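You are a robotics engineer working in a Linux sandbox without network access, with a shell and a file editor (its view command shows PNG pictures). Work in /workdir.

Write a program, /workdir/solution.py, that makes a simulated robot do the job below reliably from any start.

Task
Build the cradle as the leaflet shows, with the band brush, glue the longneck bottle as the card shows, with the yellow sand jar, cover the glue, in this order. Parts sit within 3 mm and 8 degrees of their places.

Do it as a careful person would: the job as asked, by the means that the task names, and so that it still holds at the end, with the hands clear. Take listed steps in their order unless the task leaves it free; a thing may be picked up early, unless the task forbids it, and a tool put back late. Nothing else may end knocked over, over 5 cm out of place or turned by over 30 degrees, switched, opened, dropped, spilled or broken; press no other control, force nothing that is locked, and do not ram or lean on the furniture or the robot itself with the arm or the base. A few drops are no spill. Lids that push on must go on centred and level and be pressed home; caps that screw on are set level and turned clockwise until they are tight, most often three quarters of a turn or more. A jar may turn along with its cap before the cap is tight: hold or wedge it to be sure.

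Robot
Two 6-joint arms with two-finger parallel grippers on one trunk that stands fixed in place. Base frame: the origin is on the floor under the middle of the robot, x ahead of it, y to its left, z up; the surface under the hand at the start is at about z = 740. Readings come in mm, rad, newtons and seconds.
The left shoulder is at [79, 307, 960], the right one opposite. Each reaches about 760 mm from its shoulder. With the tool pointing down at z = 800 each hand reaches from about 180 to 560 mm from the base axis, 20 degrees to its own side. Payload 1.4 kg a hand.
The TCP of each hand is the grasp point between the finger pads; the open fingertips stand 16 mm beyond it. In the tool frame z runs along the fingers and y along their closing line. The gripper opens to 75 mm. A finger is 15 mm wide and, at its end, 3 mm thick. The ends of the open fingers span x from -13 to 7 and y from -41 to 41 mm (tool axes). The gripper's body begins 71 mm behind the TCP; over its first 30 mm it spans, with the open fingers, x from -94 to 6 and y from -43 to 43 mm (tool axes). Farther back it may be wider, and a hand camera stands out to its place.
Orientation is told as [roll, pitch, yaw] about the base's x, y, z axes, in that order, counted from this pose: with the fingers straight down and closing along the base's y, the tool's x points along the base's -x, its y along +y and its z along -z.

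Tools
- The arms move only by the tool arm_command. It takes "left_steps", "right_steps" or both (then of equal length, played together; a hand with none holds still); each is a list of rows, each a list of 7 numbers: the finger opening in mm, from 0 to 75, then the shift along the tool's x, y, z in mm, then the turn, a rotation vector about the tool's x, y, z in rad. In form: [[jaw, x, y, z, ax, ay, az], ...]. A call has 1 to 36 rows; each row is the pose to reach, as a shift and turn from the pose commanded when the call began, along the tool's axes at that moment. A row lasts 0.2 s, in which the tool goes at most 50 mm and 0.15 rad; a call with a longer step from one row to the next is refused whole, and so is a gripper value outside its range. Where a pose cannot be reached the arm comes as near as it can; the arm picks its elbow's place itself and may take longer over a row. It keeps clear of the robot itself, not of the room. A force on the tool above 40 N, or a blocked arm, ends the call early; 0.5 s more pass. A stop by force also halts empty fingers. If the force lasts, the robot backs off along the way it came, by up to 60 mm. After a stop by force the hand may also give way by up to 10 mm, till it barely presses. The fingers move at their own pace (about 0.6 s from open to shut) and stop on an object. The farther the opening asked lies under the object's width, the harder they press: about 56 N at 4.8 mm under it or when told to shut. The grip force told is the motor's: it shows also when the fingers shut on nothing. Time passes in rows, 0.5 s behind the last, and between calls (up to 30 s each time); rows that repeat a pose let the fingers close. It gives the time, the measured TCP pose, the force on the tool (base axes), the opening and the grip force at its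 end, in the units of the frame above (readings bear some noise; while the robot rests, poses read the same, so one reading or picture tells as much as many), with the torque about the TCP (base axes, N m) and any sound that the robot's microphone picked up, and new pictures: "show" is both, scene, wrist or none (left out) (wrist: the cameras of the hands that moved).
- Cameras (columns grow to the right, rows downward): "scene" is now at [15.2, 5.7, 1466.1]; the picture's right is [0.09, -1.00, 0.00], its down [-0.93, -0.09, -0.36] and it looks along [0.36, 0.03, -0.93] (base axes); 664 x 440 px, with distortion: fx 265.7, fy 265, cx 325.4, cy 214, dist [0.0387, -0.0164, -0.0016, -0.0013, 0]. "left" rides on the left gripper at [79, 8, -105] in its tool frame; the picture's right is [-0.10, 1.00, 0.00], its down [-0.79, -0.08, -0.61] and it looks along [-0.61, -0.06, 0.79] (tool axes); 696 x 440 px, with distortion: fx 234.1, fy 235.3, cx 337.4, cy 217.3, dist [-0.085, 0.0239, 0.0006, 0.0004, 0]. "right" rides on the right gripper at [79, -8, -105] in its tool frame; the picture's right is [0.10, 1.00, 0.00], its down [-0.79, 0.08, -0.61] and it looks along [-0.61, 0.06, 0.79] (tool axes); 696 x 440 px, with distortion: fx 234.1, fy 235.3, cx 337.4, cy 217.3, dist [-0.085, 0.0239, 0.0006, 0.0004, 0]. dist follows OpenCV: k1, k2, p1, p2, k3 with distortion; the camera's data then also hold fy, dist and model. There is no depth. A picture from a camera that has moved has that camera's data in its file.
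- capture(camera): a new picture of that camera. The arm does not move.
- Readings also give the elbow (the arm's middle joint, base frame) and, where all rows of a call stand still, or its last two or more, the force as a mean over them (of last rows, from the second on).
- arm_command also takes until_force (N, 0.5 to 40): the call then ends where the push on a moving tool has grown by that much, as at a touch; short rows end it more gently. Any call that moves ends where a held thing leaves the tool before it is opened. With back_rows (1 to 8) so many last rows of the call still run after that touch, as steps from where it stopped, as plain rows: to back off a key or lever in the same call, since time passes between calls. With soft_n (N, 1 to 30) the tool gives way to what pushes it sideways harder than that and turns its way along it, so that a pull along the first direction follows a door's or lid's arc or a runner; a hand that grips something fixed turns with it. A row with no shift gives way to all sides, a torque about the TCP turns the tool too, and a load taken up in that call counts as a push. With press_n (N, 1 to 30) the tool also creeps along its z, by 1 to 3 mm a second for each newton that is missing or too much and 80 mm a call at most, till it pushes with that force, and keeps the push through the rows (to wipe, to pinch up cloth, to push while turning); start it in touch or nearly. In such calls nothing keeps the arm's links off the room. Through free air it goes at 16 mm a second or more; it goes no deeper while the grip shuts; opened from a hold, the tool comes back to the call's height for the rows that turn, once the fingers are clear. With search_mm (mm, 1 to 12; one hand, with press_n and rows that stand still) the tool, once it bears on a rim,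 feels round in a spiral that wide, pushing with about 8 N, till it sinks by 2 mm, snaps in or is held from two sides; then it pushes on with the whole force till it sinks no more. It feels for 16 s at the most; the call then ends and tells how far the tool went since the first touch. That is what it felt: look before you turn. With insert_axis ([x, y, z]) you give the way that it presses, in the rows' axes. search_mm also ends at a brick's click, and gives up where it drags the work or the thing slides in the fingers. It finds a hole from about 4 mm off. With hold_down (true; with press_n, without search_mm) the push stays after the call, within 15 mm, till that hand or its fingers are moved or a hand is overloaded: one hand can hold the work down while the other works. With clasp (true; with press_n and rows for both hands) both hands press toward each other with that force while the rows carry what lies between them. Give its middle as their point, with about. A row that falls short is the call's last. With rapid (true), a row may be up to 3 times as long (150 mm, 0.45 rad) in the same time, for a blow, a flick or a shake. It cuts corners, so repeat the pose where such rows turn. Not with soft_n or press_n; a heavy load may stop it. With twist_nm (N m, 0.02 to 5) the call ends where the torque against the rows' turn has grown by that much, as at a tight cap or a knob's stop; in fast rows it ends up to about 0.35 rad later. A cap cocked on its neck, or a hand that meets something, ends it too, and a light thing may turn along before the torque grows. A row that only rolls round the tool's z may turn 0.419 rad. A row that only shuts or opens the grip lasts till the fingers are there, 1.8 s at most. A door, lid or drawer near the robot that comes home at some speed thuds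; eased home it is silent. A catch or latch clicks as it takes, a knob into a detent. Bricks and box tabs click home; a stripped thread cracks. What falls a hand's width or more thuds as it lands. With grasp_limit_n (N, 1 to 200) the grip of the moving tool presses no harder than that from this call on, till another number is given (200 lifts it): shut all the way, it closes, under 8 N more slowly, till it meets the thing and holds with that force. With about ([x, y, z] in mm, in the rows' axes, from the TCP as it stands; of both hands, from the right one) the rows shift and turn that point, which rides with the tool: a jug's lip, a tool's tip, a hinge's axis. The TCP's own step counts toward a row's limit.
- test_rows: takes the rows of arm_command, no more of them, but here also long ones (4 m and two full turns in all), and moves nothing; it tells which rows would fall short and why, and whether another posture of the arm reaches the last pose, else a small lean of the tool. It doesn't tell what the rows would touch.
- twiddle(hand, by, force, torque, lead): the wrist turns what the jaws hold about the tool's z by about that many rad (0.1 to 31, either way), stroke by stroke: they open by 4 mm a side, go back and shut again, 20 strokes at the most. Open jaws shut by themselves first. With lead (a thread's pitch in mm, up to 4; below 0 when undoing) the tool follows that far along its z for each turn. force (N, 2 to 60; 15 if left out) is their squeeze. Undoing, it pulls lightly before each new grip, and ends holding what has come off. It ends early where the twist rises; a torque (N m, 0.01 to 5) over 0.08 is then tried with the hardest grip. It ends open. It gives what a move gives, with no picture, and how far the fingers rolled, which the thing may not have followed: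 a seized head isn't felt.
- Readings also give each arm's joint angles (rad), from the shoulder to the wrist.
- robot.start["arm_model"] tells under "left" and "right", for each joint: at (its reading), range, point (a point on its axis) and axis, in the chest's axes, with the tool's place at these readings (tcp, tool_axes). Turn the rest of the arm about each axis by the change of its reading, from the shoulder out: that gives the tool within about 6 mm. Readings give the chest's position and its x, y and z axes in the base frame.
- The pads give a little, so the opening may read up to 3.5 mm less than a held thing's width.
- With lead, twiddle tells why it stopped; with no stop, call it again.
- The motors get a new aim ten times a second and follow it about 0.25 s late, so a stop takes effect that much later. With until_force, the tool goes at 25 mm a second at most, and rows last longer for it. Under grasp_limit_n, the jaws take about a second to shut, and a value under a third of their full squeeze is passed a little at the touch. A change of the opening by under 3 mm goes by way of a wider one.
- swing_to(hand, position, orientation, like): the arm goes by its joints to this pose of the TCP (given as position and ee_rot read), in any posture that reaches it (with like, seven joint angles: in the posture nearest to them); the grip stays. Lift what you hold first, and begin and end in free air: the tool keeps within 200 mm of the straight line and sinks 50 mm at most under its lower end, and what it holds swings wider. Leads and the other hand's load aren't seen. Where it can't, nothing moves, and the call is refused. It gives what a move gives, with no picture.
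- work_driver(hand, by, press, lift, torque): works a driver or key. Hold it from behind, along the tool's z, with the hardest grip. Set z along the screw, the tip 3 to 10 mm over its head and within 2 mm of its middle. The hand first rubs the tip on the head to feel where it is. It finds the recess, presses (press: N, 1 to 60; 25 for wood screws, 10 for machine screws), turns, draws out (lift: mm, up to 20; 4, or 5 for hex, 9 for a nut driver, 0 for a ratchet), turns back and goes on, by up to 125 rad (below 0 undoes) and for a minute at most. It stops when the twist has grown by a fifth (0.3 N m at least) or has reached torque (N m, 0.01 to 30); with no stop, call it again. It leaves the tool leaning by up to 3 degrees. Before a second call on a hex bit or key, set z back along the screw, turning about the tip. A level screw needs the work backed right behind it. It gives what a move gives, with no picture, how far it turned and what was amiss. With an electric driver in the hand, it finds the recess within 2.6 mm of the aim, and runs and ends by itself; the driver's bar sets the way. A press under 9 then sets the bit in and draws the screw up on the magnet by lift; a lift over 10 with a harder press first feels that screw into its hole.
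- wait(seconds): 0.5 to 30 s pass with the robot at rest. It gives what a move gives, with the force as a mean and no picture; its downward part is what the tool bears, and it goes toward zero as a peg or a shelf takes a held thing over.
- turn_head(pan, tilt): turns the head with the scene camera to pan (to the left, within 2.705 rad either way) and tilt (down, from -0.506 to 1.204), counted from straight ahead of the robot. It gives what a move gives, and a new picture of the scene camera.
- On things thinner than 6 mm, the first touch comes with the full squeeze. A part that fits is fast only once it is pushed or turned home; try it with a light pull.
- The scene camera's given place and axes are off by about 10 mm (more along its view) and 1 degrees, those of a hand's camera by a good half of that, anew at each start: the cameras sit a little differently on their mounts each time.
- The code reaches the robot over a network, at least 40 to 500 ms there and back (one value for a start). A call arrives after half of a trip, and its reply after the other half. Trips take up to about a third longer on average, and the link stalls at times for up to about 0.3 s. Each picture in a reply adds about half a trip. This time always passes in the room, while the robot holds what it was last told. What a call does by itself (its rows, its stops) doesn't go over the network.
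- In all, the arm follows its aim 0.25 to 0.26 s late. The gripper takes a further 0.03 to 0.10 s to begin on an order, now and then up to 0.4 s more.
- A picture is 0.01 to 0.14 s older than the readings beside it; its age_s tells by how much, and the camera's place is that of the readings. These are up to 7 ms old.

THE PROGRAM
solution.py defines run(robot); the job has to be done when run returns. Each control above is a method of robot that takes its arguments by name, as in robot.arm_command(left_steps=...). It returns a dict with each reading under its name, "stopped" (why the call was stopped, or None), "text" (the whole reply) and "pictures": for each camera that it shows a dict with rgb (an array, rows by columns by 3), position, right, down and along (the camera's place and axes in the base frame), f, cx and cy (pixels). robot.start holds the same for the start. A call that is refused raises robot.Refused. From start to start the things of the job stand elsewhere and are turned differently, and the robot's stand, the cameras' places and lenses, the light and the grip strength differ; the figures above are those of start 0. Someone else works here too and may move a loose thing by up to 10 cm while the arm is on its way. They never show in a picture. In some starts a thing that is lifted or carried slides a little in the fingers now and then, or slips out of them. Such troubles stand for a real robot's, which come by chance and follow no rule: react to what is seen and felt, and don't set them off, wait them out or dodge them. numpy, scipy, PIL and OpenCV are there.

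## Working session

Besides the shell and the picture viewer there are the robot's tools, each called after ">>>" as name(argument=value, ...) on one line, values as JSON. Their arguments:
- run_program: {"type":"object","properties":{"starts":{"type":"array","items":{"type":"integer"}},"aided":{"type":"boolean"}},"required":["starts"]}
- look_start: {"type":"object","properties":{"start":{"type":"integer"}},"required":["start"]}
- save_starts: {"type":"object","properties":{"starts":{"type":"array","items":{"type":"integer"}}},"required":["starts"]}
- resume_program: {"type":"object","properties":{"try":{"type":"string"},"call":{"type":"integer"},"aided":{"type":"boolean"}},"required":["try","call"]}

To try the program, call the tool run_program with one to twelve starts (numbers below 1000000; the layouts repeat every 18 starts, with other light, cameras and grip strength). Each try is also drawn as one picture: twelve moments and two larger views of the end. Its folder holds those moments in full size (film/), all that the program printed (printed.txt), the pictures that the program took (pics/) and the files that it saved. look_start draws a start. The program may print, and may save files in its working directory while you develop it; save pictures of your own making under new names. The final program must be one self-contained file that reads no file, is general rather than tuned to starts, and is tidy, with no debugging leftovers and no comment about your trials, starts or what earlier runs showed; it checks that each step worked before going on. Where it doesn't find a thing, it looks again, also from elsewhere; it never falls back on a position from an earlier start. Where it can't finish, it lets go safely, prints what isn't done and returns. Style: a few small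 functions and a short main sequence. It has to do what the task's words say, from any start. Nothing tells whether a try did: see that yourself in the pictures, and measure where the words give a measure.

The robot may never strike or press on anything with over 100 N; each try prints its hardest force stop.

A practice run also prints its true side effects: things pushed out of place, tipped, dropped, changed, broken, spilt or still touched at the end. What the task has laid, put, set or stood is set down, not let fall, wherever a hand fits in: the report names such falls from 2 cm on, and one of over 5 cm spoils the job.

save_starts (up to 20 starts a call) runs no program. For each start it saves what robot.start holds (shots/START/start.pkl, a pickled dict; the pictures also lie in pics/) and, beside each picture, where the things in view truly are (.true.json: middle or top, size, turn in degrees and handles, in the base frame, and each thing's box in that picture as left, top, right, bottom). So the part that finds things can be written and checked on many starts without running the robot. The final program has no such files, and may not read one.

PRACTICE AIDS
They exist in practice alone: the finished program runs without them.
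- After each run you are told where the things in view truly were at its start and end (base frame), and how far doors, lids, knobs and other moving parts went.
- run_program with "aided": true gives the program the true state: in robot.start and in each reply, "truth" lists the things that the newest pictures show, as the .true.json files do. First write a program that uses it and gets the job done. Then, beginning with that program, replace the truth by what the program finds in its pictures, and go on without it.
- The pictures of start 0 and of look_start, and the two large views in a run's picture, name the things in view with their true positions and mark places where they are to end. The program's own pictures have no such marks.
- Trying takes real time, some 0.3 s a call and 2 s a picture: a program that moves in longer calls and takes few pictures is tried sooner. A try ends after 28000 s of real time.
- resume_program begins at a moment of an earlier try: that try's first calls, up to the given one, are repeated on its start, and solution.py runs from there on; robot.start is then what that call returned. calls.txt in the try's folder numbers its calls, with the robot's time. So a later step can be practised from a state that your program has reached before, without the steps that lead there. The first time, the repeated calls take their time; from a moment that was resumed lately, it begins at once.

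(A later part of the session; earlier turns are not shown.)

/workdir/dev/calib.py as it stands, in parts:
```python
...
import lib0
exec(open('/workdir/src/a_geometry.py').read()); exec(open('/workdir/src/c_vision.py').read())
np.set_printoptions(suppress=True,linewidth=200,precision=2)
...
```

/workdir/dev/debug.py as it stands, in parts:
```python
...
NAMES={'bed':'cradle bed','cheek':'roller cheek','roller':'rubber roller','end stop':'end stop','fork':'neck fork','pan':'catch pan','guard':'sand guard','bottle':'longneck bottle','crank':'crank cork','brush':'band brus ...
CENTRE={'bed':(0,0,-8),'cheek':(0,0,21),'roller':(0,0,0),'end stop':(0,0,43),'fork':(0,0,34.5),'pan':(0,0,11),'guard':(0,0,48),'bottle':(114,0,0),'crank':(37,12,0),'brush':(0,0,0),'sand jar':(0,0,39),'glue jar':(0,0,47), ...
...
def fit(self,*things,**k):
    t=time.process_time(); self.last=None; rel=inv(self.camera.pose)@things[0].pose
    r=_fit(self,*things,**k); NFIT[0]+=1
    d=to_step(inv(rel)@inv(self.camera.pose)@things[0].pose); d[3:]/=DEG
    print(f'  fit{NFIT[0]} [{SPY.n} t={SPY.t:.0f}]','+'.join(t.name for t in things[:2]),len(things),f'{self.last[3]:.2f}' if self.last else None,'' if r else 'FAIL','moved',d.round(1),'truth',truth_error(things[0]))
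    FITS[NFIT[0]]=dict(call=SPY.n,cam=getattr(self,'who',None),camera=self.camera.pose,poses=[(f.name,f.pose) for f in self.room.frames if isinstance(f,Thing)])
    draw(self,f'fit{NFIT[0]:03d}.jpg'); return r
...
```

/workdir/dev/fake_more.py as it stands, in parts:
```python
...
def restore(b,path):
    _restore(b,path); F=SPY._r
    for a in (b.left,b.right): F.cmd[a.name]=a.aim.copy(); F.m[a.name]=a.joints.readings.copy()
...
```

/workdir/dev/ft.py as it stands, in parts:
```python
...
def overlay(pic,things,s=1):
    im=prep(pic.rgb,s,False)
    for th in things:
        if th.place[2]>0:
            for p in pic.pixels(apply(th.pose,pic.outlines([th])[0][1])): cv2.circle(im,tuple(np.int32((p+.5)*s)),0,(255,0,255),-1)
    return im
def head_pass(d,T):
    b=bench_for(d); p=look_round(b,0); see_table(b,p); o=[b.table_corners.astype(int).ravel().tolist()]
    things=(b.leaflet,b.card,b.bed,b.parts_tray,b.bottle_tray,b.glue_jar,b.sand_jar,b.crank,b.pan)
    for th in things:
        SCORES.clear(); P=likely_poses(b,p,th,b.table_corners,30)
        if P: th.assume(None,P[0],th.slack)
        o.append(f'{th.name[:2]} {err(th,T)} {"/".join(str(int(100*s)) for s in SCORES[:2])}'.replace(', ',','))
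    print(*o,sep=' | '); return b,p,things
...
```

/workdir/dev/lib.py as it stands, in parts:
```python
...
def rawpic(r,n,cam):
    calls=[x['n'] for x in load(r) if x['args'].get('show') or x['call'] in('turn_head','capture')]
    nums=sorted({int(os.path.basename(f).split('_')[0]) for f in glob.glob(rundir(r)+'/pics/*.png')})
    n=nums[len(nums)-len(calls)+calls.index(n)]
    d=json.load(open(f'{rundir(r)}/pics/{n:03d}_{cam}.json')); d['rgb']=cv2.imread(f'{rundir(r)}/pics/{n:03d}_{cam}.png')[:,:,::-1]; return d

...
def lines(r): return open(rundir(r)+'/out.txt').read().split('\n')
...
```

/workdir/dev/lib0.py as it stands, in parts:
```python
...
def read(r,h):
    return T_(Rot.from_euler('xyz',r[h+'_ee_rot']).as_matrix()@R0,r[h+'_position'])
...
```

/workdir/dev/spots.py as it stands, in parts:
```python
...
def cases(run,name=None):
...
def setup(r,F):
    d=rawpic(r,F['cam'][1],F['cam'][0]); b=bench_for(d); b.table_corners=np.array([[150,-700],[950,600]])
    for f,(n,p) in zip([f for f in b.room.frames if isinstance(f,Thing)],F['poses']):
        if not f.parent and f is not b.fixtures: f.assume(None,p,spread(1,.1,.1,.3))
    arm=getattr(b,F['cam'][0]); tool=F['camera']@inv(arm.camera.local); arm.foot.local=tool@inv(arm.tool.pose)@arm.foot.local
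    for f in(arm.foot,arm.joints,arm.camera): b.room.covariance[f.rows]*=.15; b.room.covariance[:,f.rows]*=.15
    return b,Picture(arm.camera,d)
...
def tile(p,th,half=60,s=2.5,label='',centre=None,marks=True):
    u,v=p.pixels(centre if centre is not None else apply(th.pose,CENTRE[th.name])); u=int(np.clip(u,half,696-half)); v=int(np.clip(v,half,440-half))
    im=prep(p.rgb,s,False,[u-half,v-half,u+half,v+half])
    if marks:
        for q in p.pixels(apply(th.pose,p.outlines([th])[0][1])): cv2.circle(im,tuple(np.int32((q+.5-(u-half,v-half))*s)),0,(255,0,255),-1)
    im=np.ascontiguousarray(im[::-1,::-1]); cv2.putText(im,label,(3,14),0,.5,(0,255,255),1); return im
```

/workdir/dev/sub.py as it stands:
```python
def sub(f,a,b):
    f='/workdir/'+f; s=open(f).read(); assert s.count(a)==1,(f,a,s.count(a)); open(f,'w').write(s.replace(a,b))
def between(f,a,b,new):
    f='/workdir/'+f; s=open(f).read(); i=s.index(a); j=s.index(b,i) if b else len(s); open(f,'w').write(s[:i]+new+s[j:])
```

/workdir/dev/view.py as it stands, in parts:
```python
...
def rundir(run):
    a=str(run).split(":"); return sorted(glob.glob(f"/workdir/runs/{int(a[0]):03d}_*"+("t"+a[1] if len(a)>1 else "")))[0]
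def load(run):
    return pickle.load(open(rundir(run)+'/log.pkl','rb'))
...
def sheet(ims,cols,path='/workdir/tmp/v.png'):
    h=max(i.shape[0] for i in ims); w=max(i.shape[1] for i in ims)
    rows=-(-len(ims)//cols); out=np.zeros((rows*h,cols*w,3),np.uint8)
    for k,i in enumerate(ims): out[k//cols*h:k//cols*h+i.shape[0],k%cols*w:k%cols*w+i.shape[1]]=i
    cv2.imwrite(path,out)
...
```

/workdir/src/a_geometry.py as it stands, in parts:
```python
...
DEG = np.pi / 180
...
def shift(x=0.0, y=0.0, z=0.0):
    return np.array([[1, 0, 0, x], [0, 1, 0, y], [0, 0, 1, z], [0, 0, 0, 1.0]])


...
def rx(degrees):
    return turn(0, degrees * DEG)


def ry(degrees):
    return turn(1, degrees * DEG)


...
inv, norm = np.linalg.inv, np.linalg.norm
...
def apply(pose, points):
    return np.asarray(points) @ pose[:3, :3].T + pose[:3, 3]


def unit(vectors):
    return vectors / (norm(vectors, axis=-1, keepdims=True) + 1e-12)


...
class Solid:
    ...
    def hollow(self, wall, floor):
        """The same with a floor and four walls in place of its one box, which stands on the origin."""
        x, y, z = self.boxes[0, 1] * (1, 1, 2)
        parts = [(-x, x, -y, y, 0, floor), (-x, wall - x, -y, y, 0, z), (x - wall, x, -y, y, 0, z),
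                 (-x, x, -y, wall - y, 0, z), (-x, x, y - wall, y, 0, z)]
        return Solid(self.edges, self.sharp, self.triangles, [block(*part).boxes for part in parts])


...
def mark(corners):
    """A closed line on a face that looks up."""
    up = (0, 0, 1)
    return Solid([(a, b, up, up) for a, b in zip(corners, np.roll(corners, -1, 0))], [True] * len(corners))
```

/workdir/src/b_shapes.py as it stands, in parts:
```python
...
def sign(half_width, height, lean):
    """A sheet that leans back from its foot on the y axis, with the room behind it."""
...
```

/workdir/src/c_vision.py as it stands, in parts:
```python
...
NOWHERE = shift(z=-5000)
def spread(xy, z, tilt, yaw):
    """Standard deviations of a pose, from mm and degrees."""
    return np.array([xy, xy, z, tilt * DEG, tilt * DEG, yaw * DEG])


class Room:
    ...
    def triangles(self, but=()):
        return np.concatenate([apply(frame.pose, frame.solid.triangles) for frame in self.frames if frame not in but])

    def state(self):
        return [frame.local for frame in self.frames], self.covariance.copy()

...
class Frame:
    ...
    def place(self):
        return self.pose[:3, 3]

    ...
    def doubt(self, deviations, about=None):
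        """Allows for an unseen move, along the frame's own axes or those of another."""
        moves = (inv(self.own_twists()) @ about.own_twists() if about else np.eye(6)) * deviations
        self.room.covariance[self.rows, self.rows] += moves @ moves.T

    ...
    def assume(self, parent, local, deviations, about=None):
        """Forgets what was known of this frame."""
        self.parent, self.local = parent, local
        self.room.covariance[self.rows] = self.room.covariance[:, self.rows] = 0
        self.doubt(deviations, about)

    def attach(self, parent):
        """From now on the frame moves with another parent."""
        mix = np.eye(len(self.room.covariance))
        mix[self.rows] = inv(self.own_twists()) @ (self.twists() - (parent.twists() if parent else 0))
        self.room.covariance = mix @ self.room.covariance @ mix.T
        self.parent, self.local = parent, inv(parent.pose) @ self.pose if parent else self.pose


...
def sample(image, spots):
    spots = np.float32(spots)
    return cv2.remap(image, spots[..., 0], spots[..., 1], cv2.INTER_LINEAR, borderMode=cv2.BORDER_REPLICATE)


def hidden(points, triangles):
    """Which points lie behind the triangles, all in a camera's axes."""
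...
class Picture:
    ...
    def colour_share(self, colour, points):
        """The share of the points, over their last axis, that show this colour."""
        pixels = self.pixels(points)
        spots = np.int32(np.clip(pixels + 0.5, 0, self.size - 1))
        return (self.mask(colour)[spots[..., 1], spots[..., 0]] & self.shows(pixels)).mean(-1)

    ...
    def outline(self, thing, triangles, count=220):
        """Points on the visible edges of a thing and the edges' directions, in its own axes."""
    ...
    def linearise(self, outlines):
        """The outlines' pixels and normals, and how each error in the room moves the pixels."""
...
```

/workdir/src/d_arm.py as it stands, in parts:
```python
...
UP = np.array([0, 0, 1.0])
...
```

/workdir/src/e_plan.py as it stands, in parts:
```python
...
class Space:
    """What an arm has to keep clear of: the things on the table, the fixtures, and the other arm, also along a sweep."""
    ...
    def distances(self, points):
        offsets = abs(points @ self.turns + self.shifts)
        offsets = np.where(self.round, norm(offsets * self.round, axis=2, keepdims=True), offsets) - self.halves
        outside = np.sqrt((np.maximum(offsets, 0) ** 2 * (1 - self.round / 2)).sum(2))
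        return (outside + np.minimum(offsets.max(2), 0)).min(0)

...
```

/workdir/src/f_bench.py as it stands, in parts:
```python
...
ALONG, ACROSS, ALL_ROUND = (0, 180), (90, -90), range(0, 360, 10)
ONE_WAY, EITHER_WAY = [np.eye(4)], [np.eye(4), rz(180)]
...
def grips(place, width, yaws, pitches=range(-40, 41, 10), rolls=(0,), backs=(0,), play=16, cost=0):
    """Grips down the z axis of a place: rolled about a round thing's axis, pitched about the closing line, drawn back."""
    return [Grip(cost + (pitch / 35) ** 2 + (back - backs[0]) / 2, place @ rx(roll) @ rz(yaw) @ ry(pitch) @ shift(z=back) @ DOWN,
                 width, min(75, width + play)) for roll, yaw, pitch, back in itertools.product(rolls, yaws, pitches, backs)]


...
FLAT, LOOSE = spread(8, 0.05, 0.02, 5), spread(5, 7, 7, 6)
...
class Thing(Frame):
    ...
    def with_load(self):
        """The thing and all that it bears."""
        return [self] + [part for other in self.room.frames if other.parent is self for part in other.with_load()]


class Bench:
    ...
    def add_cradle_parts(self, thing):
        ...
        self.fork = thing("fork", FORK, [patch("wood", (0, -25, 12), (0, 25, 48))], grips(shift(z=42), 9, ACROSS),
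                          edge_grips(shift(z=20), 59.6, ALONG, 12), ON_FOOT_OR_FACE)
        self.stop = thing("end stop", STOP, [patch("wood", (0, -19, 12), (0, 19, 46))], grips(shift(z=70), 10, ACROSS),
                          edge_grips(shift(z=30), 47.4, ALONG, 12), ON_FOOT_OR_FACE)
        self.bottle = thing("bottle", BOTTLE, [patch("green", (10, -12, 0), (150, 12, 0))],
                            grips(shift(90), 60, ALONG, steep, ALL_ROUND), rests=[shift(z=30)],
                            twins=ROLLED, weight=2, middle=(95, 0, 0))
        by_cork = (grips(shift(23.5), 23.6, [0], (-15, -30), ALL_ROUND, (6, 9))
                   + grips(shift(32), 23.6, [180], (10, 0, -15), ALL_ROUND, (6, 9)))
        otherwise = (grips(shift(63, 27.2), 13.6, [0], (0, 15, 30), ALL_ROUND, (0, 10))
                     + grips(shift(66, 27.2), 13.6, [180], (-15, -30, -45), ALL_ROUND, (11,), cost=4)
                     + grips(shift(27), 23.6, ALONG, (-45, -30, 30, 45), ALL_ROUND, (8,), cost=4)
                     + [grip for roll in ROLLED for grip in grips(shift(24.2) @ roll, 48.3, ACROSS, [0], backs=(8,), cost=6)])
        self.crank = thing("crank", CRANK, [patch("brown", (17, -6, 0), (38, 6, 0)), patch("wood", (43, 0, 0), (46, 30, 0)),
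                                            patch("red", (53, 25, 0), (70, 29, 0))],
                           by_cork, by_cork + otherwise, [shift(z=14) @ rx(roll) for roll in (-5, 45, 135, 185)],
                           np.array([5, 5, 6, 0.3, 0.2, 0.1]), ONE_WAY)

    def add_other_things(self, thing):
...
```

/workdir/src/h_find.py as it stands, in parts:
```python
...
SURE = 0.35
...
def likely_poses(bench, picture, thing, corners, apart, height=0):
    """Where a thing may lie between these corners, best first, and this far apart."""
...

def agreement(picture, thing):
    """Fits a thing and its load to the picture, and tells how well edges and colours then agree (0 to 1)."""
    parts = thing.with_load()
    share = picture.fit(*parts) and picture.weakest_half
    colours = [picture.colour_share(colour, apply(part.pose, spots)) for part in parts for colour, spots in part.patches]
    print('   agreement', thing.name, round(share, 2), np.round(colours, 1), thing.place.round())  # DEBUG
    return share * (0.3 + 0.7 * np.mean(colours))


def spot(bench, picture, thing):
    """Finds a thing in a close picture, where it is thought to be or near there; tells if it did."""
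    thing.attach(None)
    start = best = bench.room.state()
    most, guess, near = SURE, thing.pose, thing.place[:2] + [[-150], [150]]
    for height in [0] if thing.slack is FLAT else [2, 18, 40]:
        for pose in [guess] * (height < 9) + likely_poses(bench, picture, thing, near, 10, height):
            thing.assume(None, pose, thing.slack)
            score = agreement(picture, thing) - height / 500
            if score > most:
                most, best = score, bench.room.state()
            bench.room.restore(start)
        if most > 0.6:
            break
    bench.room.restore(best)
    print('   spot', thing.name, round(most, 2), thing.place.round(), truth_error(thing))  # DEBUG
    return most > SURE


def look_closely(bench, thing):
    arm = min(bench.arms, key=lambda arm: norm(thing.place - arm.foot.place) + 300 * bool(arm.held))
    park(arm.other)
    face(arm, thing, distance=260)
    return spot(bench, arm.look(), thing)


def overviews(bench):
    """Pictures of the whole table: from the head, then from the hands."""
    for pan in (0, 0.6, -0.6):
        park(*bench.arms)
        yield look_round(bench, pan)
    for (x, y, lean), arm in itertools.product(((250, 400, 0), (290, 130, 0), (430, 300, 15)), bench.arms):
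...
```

View /workdir/tmp/v.png

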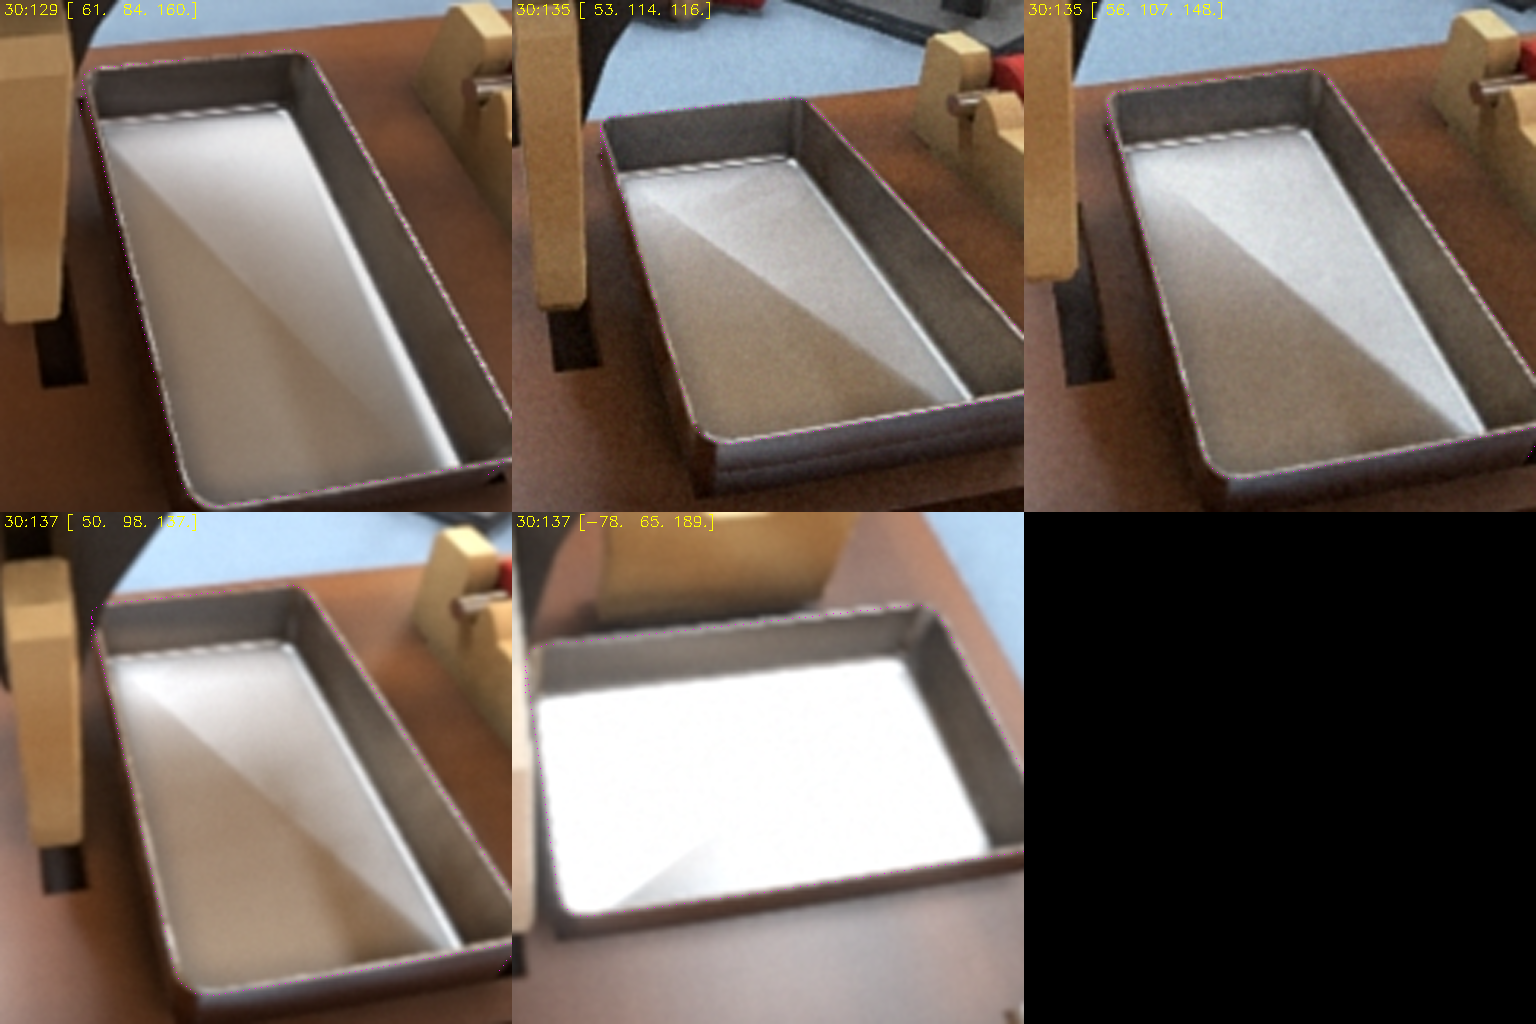

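```bash
cd /workdir; cat > tmp/q.py <<'E'
exec(open('dev/spots.py').read())
V=[]
for r in ('30:129','30:135','30:137','30:136'):
    L=lines(r); FS=pickle.load(open(rundir(r)+'/fits.pkl','rb'))
    a=[i for i,l in enumerate(L) if l.startswith('===== set_part end stop')][0]; e=[i for i,l in enumerate(L) if l.startswith('===== set_part bottle')][0]
    C={}
    for l in L[a:e]:
        m=re.match(r'  fit(\d+) .* bed\+cheek \d+ (0\.\d+)',l)
        if m and FS[int(m[1])]['cam']:
            F=FS[int(m[1])]; P=dict(F['poses'])['bed']@shift(42.1,0,-10); eye=apply(inv(P),F['camera'][:3,3])
            k=tuple(np.round(eye/60))
            if norm(eye)<300 and (k not in C or C[k][0]<float(m[2])): C[k]=(float(m[2]),F,P,eye)
    for s,F,P,eye in C.values():
        b,p=setup(r,F); b.pan.assume(None,P,np.zeros(6)); b.bed.local=NOWHERE; V.append((b,p))
print(len(V))
def ring(z,radius): return [(26 * np.sign(np.cos(q)) + radius * np.cos(q + a), 47 * np.sign(np.sin(q)) + radius * np.sin(q + a), z) for q in np.arange(45, 360, 90) * DEG for a in np.arange(-45, 46, 30) * DEG]
def strength(z,rad):
    S=[]
    for b,p in V:
        tri=apply(inv(p.camera.pose),b.room.triangles()); th=types.SimpleNamespace(pose=b.pan.pose,solid=mark(ring(z,rad)),twists=b.pan.twists)
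        o=[(th,*p.outline(th,tri,120))]
        if len(o[0][1])<5: continue
        px,n,_=p.linearise(o); gx,gy=(sample(s,px[None])[0] for s in p.slopes); S+=list(norm(gx*n[:,:1]+gy*n[:,1:],axis=1))
    return int(1000*np.mean(S))
R=(1,2,2.5,3,3.5,4,4.5,5,5.5,6); print('   ',R)
for z in (0,1,2,3,4,5,21,22,23): print(z,[strength(z,r) for r in R])
E
python3 tmp/q.py
```

```text
26
    (1, 2, 2.5, 3, 3.5, 4, 4.5, 5, 5.5, 6)
numpy/_core/fromnumeric.py:3860: RuntimeWarning: Mean of empty slice.
  return _methods._mean(a, axis=axis, dtype=dtype,
numpy/_core/_methods.py:144: RuntimeWarning: invalid value encountered in scalar divide
  ret = ret.dtype.type(ret / rcount)
Traceback (most recent call last):
  File "/workdir/tmp/q.py", line 26, in <module>
    for z in (0,1,2,3,4,5,21,22,23): print(z,[strength(z,r) for r in R])
                                              ~~~~~~~~^^^^^
  File "/workdir/tmp/q.py", line 24, in strength
    return int(1000*np.mean(S))
ValueError: cannot convert float NaN to integer
```

```bash
cd /workdir; sed -i 's/for z in (0,1,2/for z in (1,2/; s/int(1000\*np.mean(S))/int(1000*np.mean(S or [0]))/' tmp/q.py; python3 tmp/q.py
```

```text
26
    (1, 2, 2.5, 3, 3.5, 4, 4.5, 5, 5.5, 6)
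1 [140, 167, 215, 292, 347, 353, 62, 70, 62, 57]
2 [140, 222, 278, 315, 316, 295, 201, 73, 63, 57]
3 [198, 286, 315, 320, 289, 239, 173, 79, 67, 57]
4 [255, 320, 309, 270, 209, 142, 95, 88, 72, 60]
5 [296, 286, 233, 168, 111, 61, 46, 95, 79, 66]
21 [32, 45, 61, 99, 154, 213, 270, 272, 230, 175]
22 [36, 66, 97, 136, 171, 192, 210, 249, 261, 226]
23 [62, 105, 122, 132, 143, 162, 193, 224, 244, 220]
```

```bash
cd /workdir; cat > tmp/ed.py <<'E'
exec(open('dev/sub.py').read())
sub('src/a_geometry.py','parts = [(-x, x, -y, y, 0, floor),','parts = [(-x, x, -y, y, -2 * floor, floor),')
sub('src/f_bench.py','''by_cork, by_cork + otherwise, [shift(z=14) @ rx(roll) for roll in (-5, 45, 135, 185)],
                           np.array([5, 5, 6, 0.3, 0.2, 0.1]), ONE_WAY)''','''by_cork, by_cork + otherwise,
                           [shift(z=14) @ rx(roll) for roll in (-5, 185, 45, 135)] + [shift(z=7) @ ry(-40) @ rx(-90)],
                           np.array([5, 5, 6, 0.3, 0.2, 0.1]), ONE_WAY)''')
sub('src/f_bench.py','grips(shift(32), 23.6, [180], (10, 0, -15), ALL_ROUND, (6, 9))','grips(shift(28), 23.6, [180], (-22, -30), ALL_ROUND, (8, 10.5))')
between('src/h_find.py','def agreement','def look_closely','''def agreement(picture, thing):
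    """Fits a thing and its load to the picture, and tells how well edges and colours then agree (0 to 1)."""
    parts = thing.with_load()
    share = picture.fit(*parts) and picture.weakest_half
    colours = [picture.colour_share(colour, apply(part.pose, spots)) for part in parts for colour, spots in part.patches]
    eye, (_, spots) = picture.camera.place, thing.patches[0]
    covered = hidden(apply(thing.pose, spots) + 8 * UP - eye, thing.room.triangles(but=parts) - eye).mean()
    print('   agreement', thing.name, round(share, 2), np.round(colours, 1), covered, thing.place.round())  # DEBUG
    return share * (0.3 + 0.7 * np.mean(colours)) * min(1, 1.25 - covered)


def bring_to_rest(bench, picture, thing):
    """Moves a thing along its line of sight, which one picture leaves in doubt, until it touches what is under it."""
    space, points = Space(bench.left, [thing]), apply(thing.pose, thing.solid.points)
    steps = np.outer(np.arange(-14, 15), unit(thing.place - picture.camera.place))
    thing.local = shift(*min(steps, key=lambda step: abs(space.distances(points + step).min()) + norm(step) / 3)) @ thing.local
    thing.doubt(spread(2, 2, 2, 1))


def spot(bench, picture, thing):
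    """Finds a thing in a close picture, where it is thought to be or near there; tells if it did."""
    thing.attach(None)
    start = best = bench.room.state()
    most, guess, near = SURE, thing.pose, thing.place[:2] + [[-150], [150]]
    for height in [0] if thing.slack is FLAT else [2, 18, 40]:
        for pose in [guess] * (height < 9) + likely_poses(bench, picture, thing, near, 10, height):
            thing.assume(None, pose, thing.slack)
            score = agreement(picture, thing) - height / 500
            if score > most:
                most, best = score, bench.room.state()
            bench.room.restore(start)
        if most > 0.6:
            break
    bench.room.restore(best)
    if most > SURE and thing.slack is not FLAT:
        bring_to_rest(bench, picture, thing)
    print('   spot', thing.name, round(most, 2), thing.place.round(), truth_error(thing))  # DEBUG
    return most > SURE


''')
E
python3 tmp/ed.py; cat > dev/st.py <<'E'
"python3 dev/st.py run name[,name] [starts]"
exec(open('/workdir/dev/spots.py').read())
truth_error=lambda th:''
ims=[]; rng=np.random.default_rng(0)
for name in sys.argv[2].split(','):
    o=[]; t0=time.process_time()
    for r,nm,F,T,l in cases(int(sys.argv[1]),name):
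        if len(sys.argv)>3 and r.split(':')[1] not in sys.argv[3:]: continue
        b,p=setup(r,F); th=min([f for f in b.room.frames if f.name==nm],key=lambda f:norm(f.place-p.camera.place)); th.attach(None); th.local=shift(*rng.normal(size=2)*4)@th.local; s=io.StringIO()
        with contextlib.redirect_stdout(s): ok=spot(b,p,th)
        sc=float(s.getvalue().split('spot '+nm)[1].split()[0]); E=[apply(th.pose,CENTRE[nm])-t['centre'] for t in T if t['name']==NAMES[nm]]
        e=min(E,key=norm) if E else np.full(3,999); o.append(f"{r.split(':')[1]}:{int(sc*100)}{'' if ok else '!'}/{norm(e[:2]):.0f}/{e[2]:.0f}")
        if sc<.6 or norm(e)>25: ims.append(tile(p,th,64,2,o[-1]))
    print(name,*o,'cpu',round((time.process_time()-t0)/len(o),1))
if ims: sheet(ims[:24],6,os.environ.get('OUT','/workdir/tmp/v.png'))
E
export OMP_NUM_THREADS=1 OPENBLAS_NUM_THREADS=1; OUT=tmp/v2.png python3 dev/st.py 30 crank & python3 dev/st.py 30 "pan,glue jar"; wait
```

```text
pan 126:72/5/-4 128:91/19/4 129:83/4/0 129:89/7/1 130:94/19/0 133:64/11/2 134:62/534/30 135:73/14/4 135:91/14/2 136:91/6/3 137:76/10/4 137:87/11/4 138:88/9/4 141:84/6/5 142:89/5/3 cpu 1.6
glue jar 126:45/3/0 128:68/19/0 129:55/4/0 130:54/7/0 133:63/6/0 134:35!/638/0 134:35!/697/0 134:35!/143/0 134:35!/233/0 134:49/13/0 135:54/8/0 136:63/11/0 136:35!/621/0 136:35!/305/0 136:35!/457/0 136:35!/631/0 136:62/11/0 136:65/11/0 137:53/7/0 138:57/9/0 141:68/6/0 142:65/7/0 cpu 1.2
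crank 126:81/2/-0 128:82/25/1 129:77/6/-0 130:70/11/-2 133:72/9/-1 134:80/15/2 135:60/10/-1 136:56/12/-3 136:35!/813/-4 136:35!/770/-14 136:35!/805/-4 136:35!/455/-9 136:35!/852/-9 136:35!/181/-4 136:35!/488/1 136:35!/518/-0 136:35!/808/-4 136:55/10/-3 136:35!/828/6 136:35!/771/-13 137:89/5/-0 138:83/5/-1 138:85/10/0 141:35!/441/5 142:75/2/0 cpu 11.6
```

View /workdir/tmp/v.png

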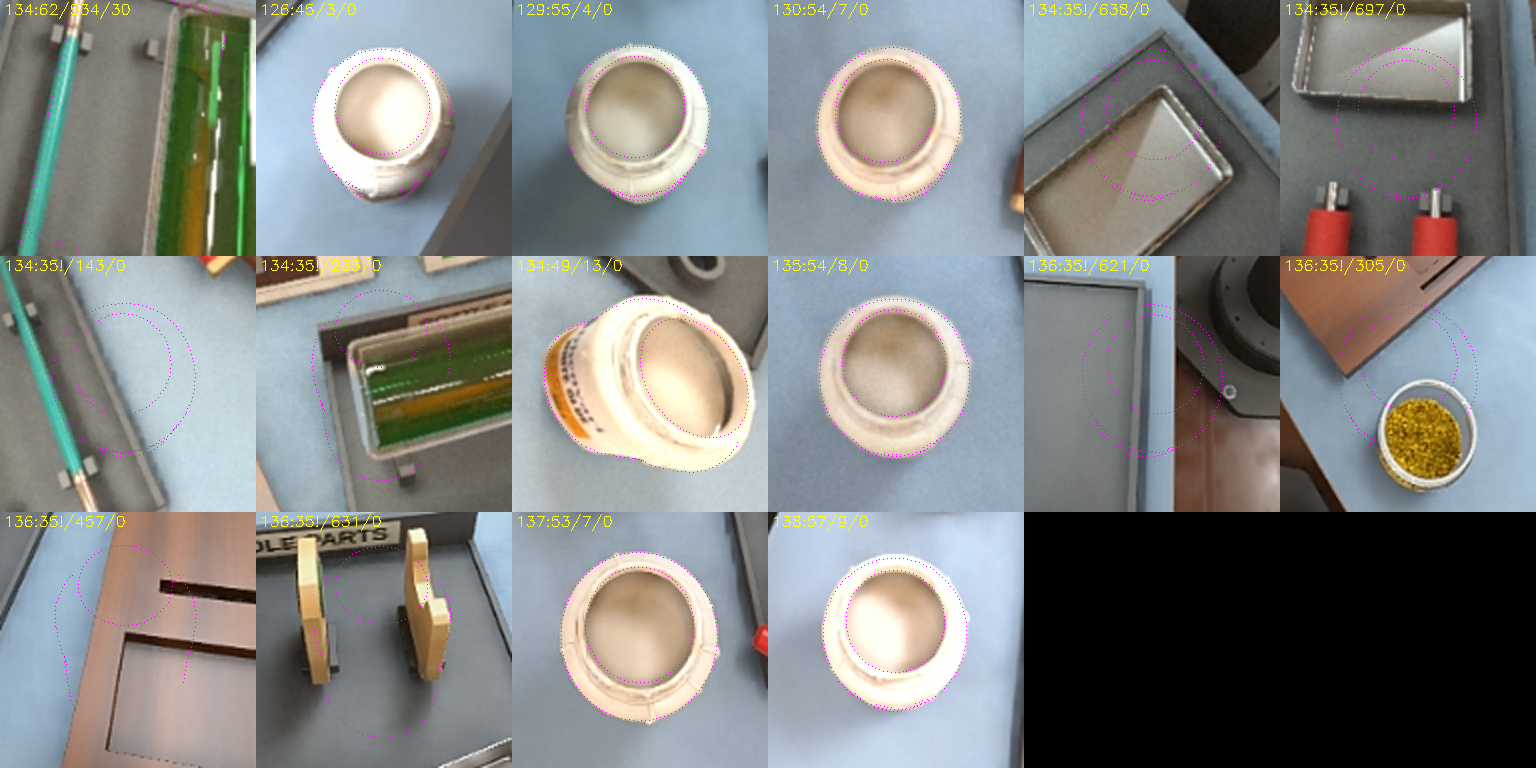

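```bash
cd /workdir; cat > tmp/q.py <<'E'
exec(open('dev/spots.py').read())
truth_error=lambda th:''
ims=[]
for r,nm,F,T,l in cases(30,'pan'):
    if r=='30:134':
        b,p=setup(r,F); spot(b,p,b.pan); ims.append(overlay(p,[b.pan]))
for d in sorted(glob.glob('runs/030_*')):
    r='30:'+d.split('start')[1]; x=[x for x in load(r) if x['call']=='turn_head'][0]; print(r[3:],end=' ')
    b,p,things=head_pass(rawpic(r,x['n'],'scene'),x['truth'])
    if r[3:] in('134','141','136'): ims.append(overlay(p,things))
sheet(ims,2); print(time.process_time())
E
OMP_NUM_THREADS=1 python3 tmp/q.py | sed 's/\[[-0-9, ]*\] *//g'
```

```text
   agreement pan 0.19 [0.8] 0.1 [ 443. -375.  732.]
   agreement pan 0.27 [0.8] 0.3 [ 488. -381.  747.]
   agreement pan 0.0 [0.8] 0.3 [ 487. -384.  742.]
   agreement pan 0.37 [0.8] 0.3 [ 486. -388.  754.]
   agreement pan 0.0 [1.] 0.15 [ 479. -374.  758.]
   agreement pan 0.66 [0.6] 0.0 [ 483. -395.  780.]
   agreement pan 0.0 [1.] 0.0 [ 467. -389.  780.]
   agreement pan 0.79 [0.7] 0.05 [ 483. -387.  774.]
   agreement pan 0.0 [1.] 0.0 [ 455. -392.  780.]
   agreement pan 0.71 [0.8] 0.0 [ 482. -392.  777.]
   spot pan 0.55 [ 484. -387.  768.] 
126 | le 84/49 | ca 82 | be (3,0) 70 | pa (5,0) 53/19 | bo (11,-1) 48/38 | gl 5 64 | sa 2 73 | cr (4,-86) 49/22 | pa 1 63/60
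128 | le 86/49 | ca 88 | be (30,0) 76/50 | pa (29,0) 54/21 | bo (32,0) 57/37 | gl 28 70 | sa 24 60 | cr (41,-80) 49/24 | pa 28 66/56
129 | le 81/48 | ca 85 | be (16,-2) 53/48 | pa (13,0) 56/18 | bo (14,-1) 48/32 | gl 13 69 | sa 10 34 | cr (10,-83) 40/22 | pa 9 67/56
130 | le 85/50 | ca 88 | be (20,1) 78 | pa (27,1) 53/19 | bo (23,-1) 46/32 | gl 9 69 | sa 8 27 | cr (17,-89) 40/27 | pa 17 77/56
133 | le 87/51 | ca 87 | be (11,0) 75 | pa (11,-1) 56/26 | bo (13,0) 36/26 | gl 7 68 | sa 9 47 | cr (11,-89) 39/34 | pa 7 63
134 | le 75/47 | ca | be (24,0) 83 | pa (25,0) 55/22 | bo (21,-1) 27/24 | gl 650 33/30 | sa 22 56 | cr (22,-89) 47/28 | pa 23 68/60
135 | le 68/51 | ca 85 | be (14,-1) 52/50 | pa (11,-1) 42/27 | bo 49/28 | gl 3 65 | sa 6 55 | cr (8,-84) 39/23 | pa 16 67
136 | le 76/53 | ca 79 | be (6,-1) 54/45 | pa (9,0) 51/23 | bo 45/31 | gl 12 66 | sa 3 48 | cr (13,-49) 34/27 | pa 5 64
137 | le 82/47 | ca 84 | be (14,0) 81 | pa (17,0) 46/21 | bo 51/32 | gl 9 72 | sa 465  | cr (0,-87) 38/37 | pa 10 67/62
138 | le 91/56 | ca 90 | be (15,0) 73/54 | pa (23,0) 53/25 | bo 54/34 | gl 11 64 | sa 12 53 | cr (12,-74) 47/31 | pa 19 59
141 | le 64/50 | ca 84 | be (16,2) 69/39 | pa (21,-2) 45/23 | bo (13,1) 36/26 | gl 7 62 | sa 13 35 | cr (436,102) 26/25 | pa 22 65/53
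142 | le 73/39 | ca 85 | be (6,0) 63/42 | pa (14,-1) 50/18 | bo (1,0) 49/32 | gl 2 66 | sa 9 42 | cr (15,-74) 49/22 | pa 13 67/60
183.096814113
```

View /workdir/tmp/v.png

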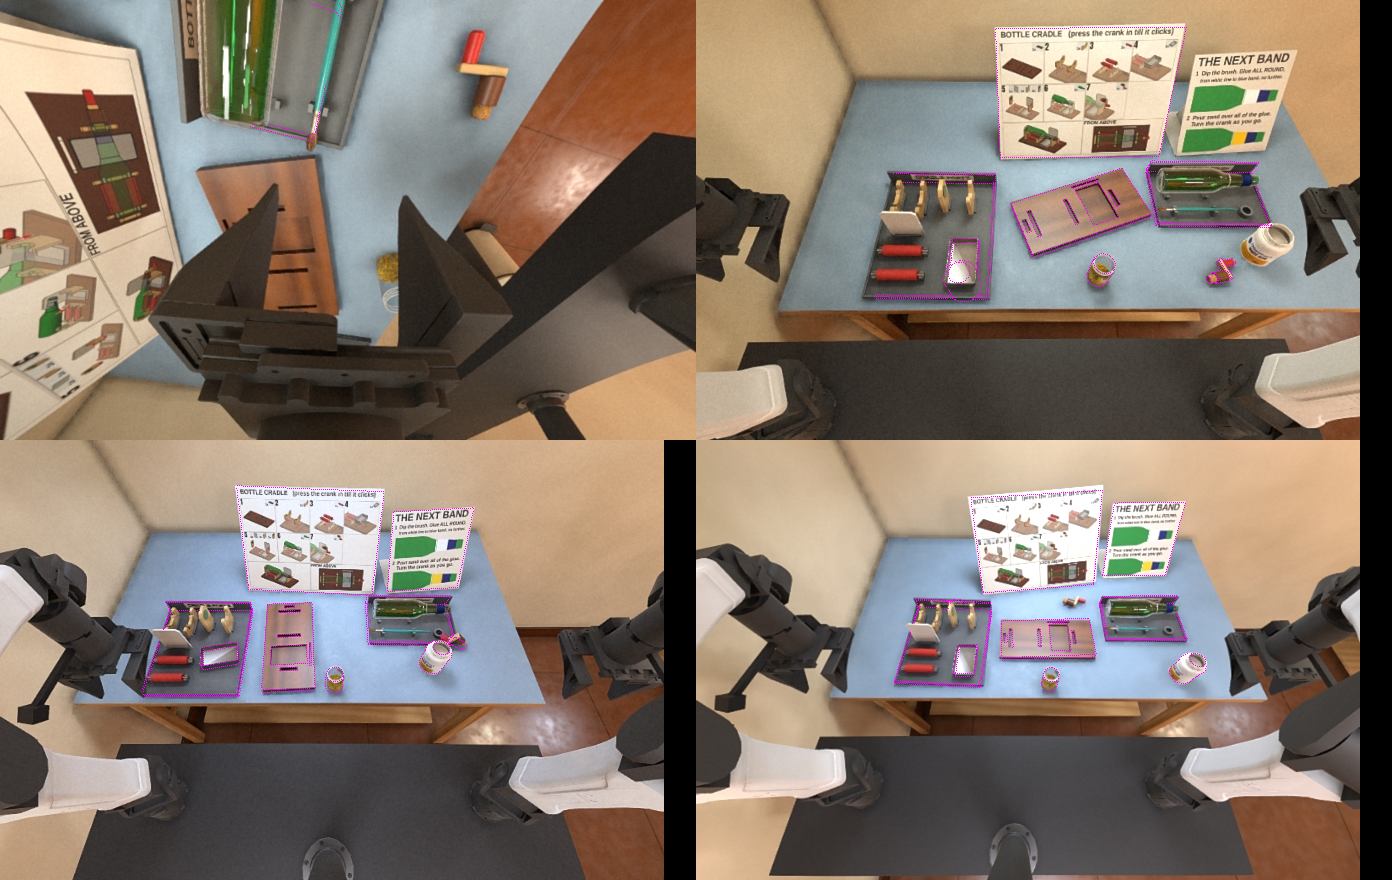

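```bash
cd /workdir; ls shots | wc -l; cat > tmp/q.py <<'E'
exec(open('dev/spots.py').read())
np.set_printoptions(precision=2)
def table(rgb):
    t=np.float32(cv2.blur(rgb,(5,5))[::4,::4]).reshape(-1,3)+1; t=t[t.mean(1)>80]; k=t[:,2]/t[:,0]
    m=np.median(t[k>np.percentile(k,85)],0); return m
R=[]
for d in sorted(glob.glob('runs/030_*')):
    r='30:'+d.split('start')[1]; L=load(r); x=[x for x in L if x['call']=='turn_head'][0]; h=rawpic(r,x['n'],'scene')['rgb']
    t=table(h); top=np.float32(h[30:150,230:420]).reshape(-1,3); w=np.median(top[top[:,2]>np.percentile(top[:,2],80)],0); pl=h[360:400,200:280].reshape(-1,3).mean(0)
    o=[]
    for hand in('left','right'):
        n=[x['n'] for x in L if x['args'].get('show') and x.get('hand')==hand][:5]; T=np.array([table(rawpic(r,k,hand)['rgb']) for k in n]); o+=[(T[:,2]/T[:,0])]
    print(r[3:],t.round(),(t/t[1])[::2],'white/table',((w/t)/(w/t)[1])[::2],w.max(),'plat',((pl/t)/(pl/t)[1])[::2],*o)
E
OMP_NUM_THREADS=1 python3 tmp/q.py | sed 's/  */ /g'
```

```text
18
126 [127. 147. 156.] [0.86 1.06] white/table [1.18 0.86] 226.0 plat [1.18 0.89] [1.25 1.3 1.29 1.28 1.29] [1.27 1.34 1.31 1.3 1.3 ]
128 [132. 146. 163.] [0.9 1.12] white/table [1.18 0.84] 241.0 plat [1.2 0.88] [1.24 1.28 1.28 1.27 1.29] [1.25 1.28 1.29 1.27 1.2 ]
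129 [134. 153. 172.] [0.88 1.12] white/table [1.19 0.85] 251.0 plat [1.19 0.9 ] [1.29 1.32 1.31 1.3 1.31] [1.37 1.4 1.39 1.37 1.41]
130 [144. 160. 175.] [0.9 1.09] white/table [1.14 0.86] 255.0 plat [1.2 0.89] [1.28 1.31 1.3 1.31 1.26] [1.25 1.28 1.29 1.27 1.24]
133 [132. 148. 157.] [0.89 1.06] white/table [1.19 0.86] 238.0 plat [1.21 0.88] [1.2 1.27 1.28 1.27 1.28] [1.32 1.38 1.4 1.37 1.39]
134 [153. 170. 177.] [0.9 1.04] white/table [1.18 0.85] 254.0 plat [1.22 0.85] [1.21 1.28 1.27 1.3 1.22] [1.13 1.17 1.15 1.13 1.13]
135 [111. 129. 147.] [0.86 1.14] white/table [1.19 0.85] 199.0 plat [1.2 0.88] [1.28 1.34 1.31 1.3 1.34] [1.27 1.33 1.31 1.28 1.35]
136 [149. 170. 199.] [0.88 1.17] white/table [1.13 0.88] 250.0 plat [1.18 0.89] [1.21 1.28 1.29 1.28 1.23] [1.25 1.31 1.3 1.23 1.25]
137 [144. 165. 183.] [0.87 1.11] white/table [1.2 0.85] 249.0 plat [1.22 0.87] [1.24 1.31 1.3 1.27 1.31] [1.18 1.23 1.23 1.2 1.19]
138 [157. 164. 178.] [0.96 1.09] white/table [1.07 0.88] 255.0 plat [1.18 0.88] [1.23 1.31 1.3 1.29 1.3 ] [1.16 1.25 1.25 1.22 1.22]
141 [156. 179. 207.] [0.87 1.16] white/table [1.15 0.86] 255.0 plat [1.2 0.89] [1.32 1.4 1.35 1.35 1.37] [1.28 1.36 1.37 1.38 1.29]
142 [128. 144. 159.] [0.89 1.1 ] white/table [1.14 0.87] 211.0 plat [1.18 0.89] [1.18 1.23 1.23 1.22 1.23] [1.19 1.27 1.26 1.22 1.24]
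```

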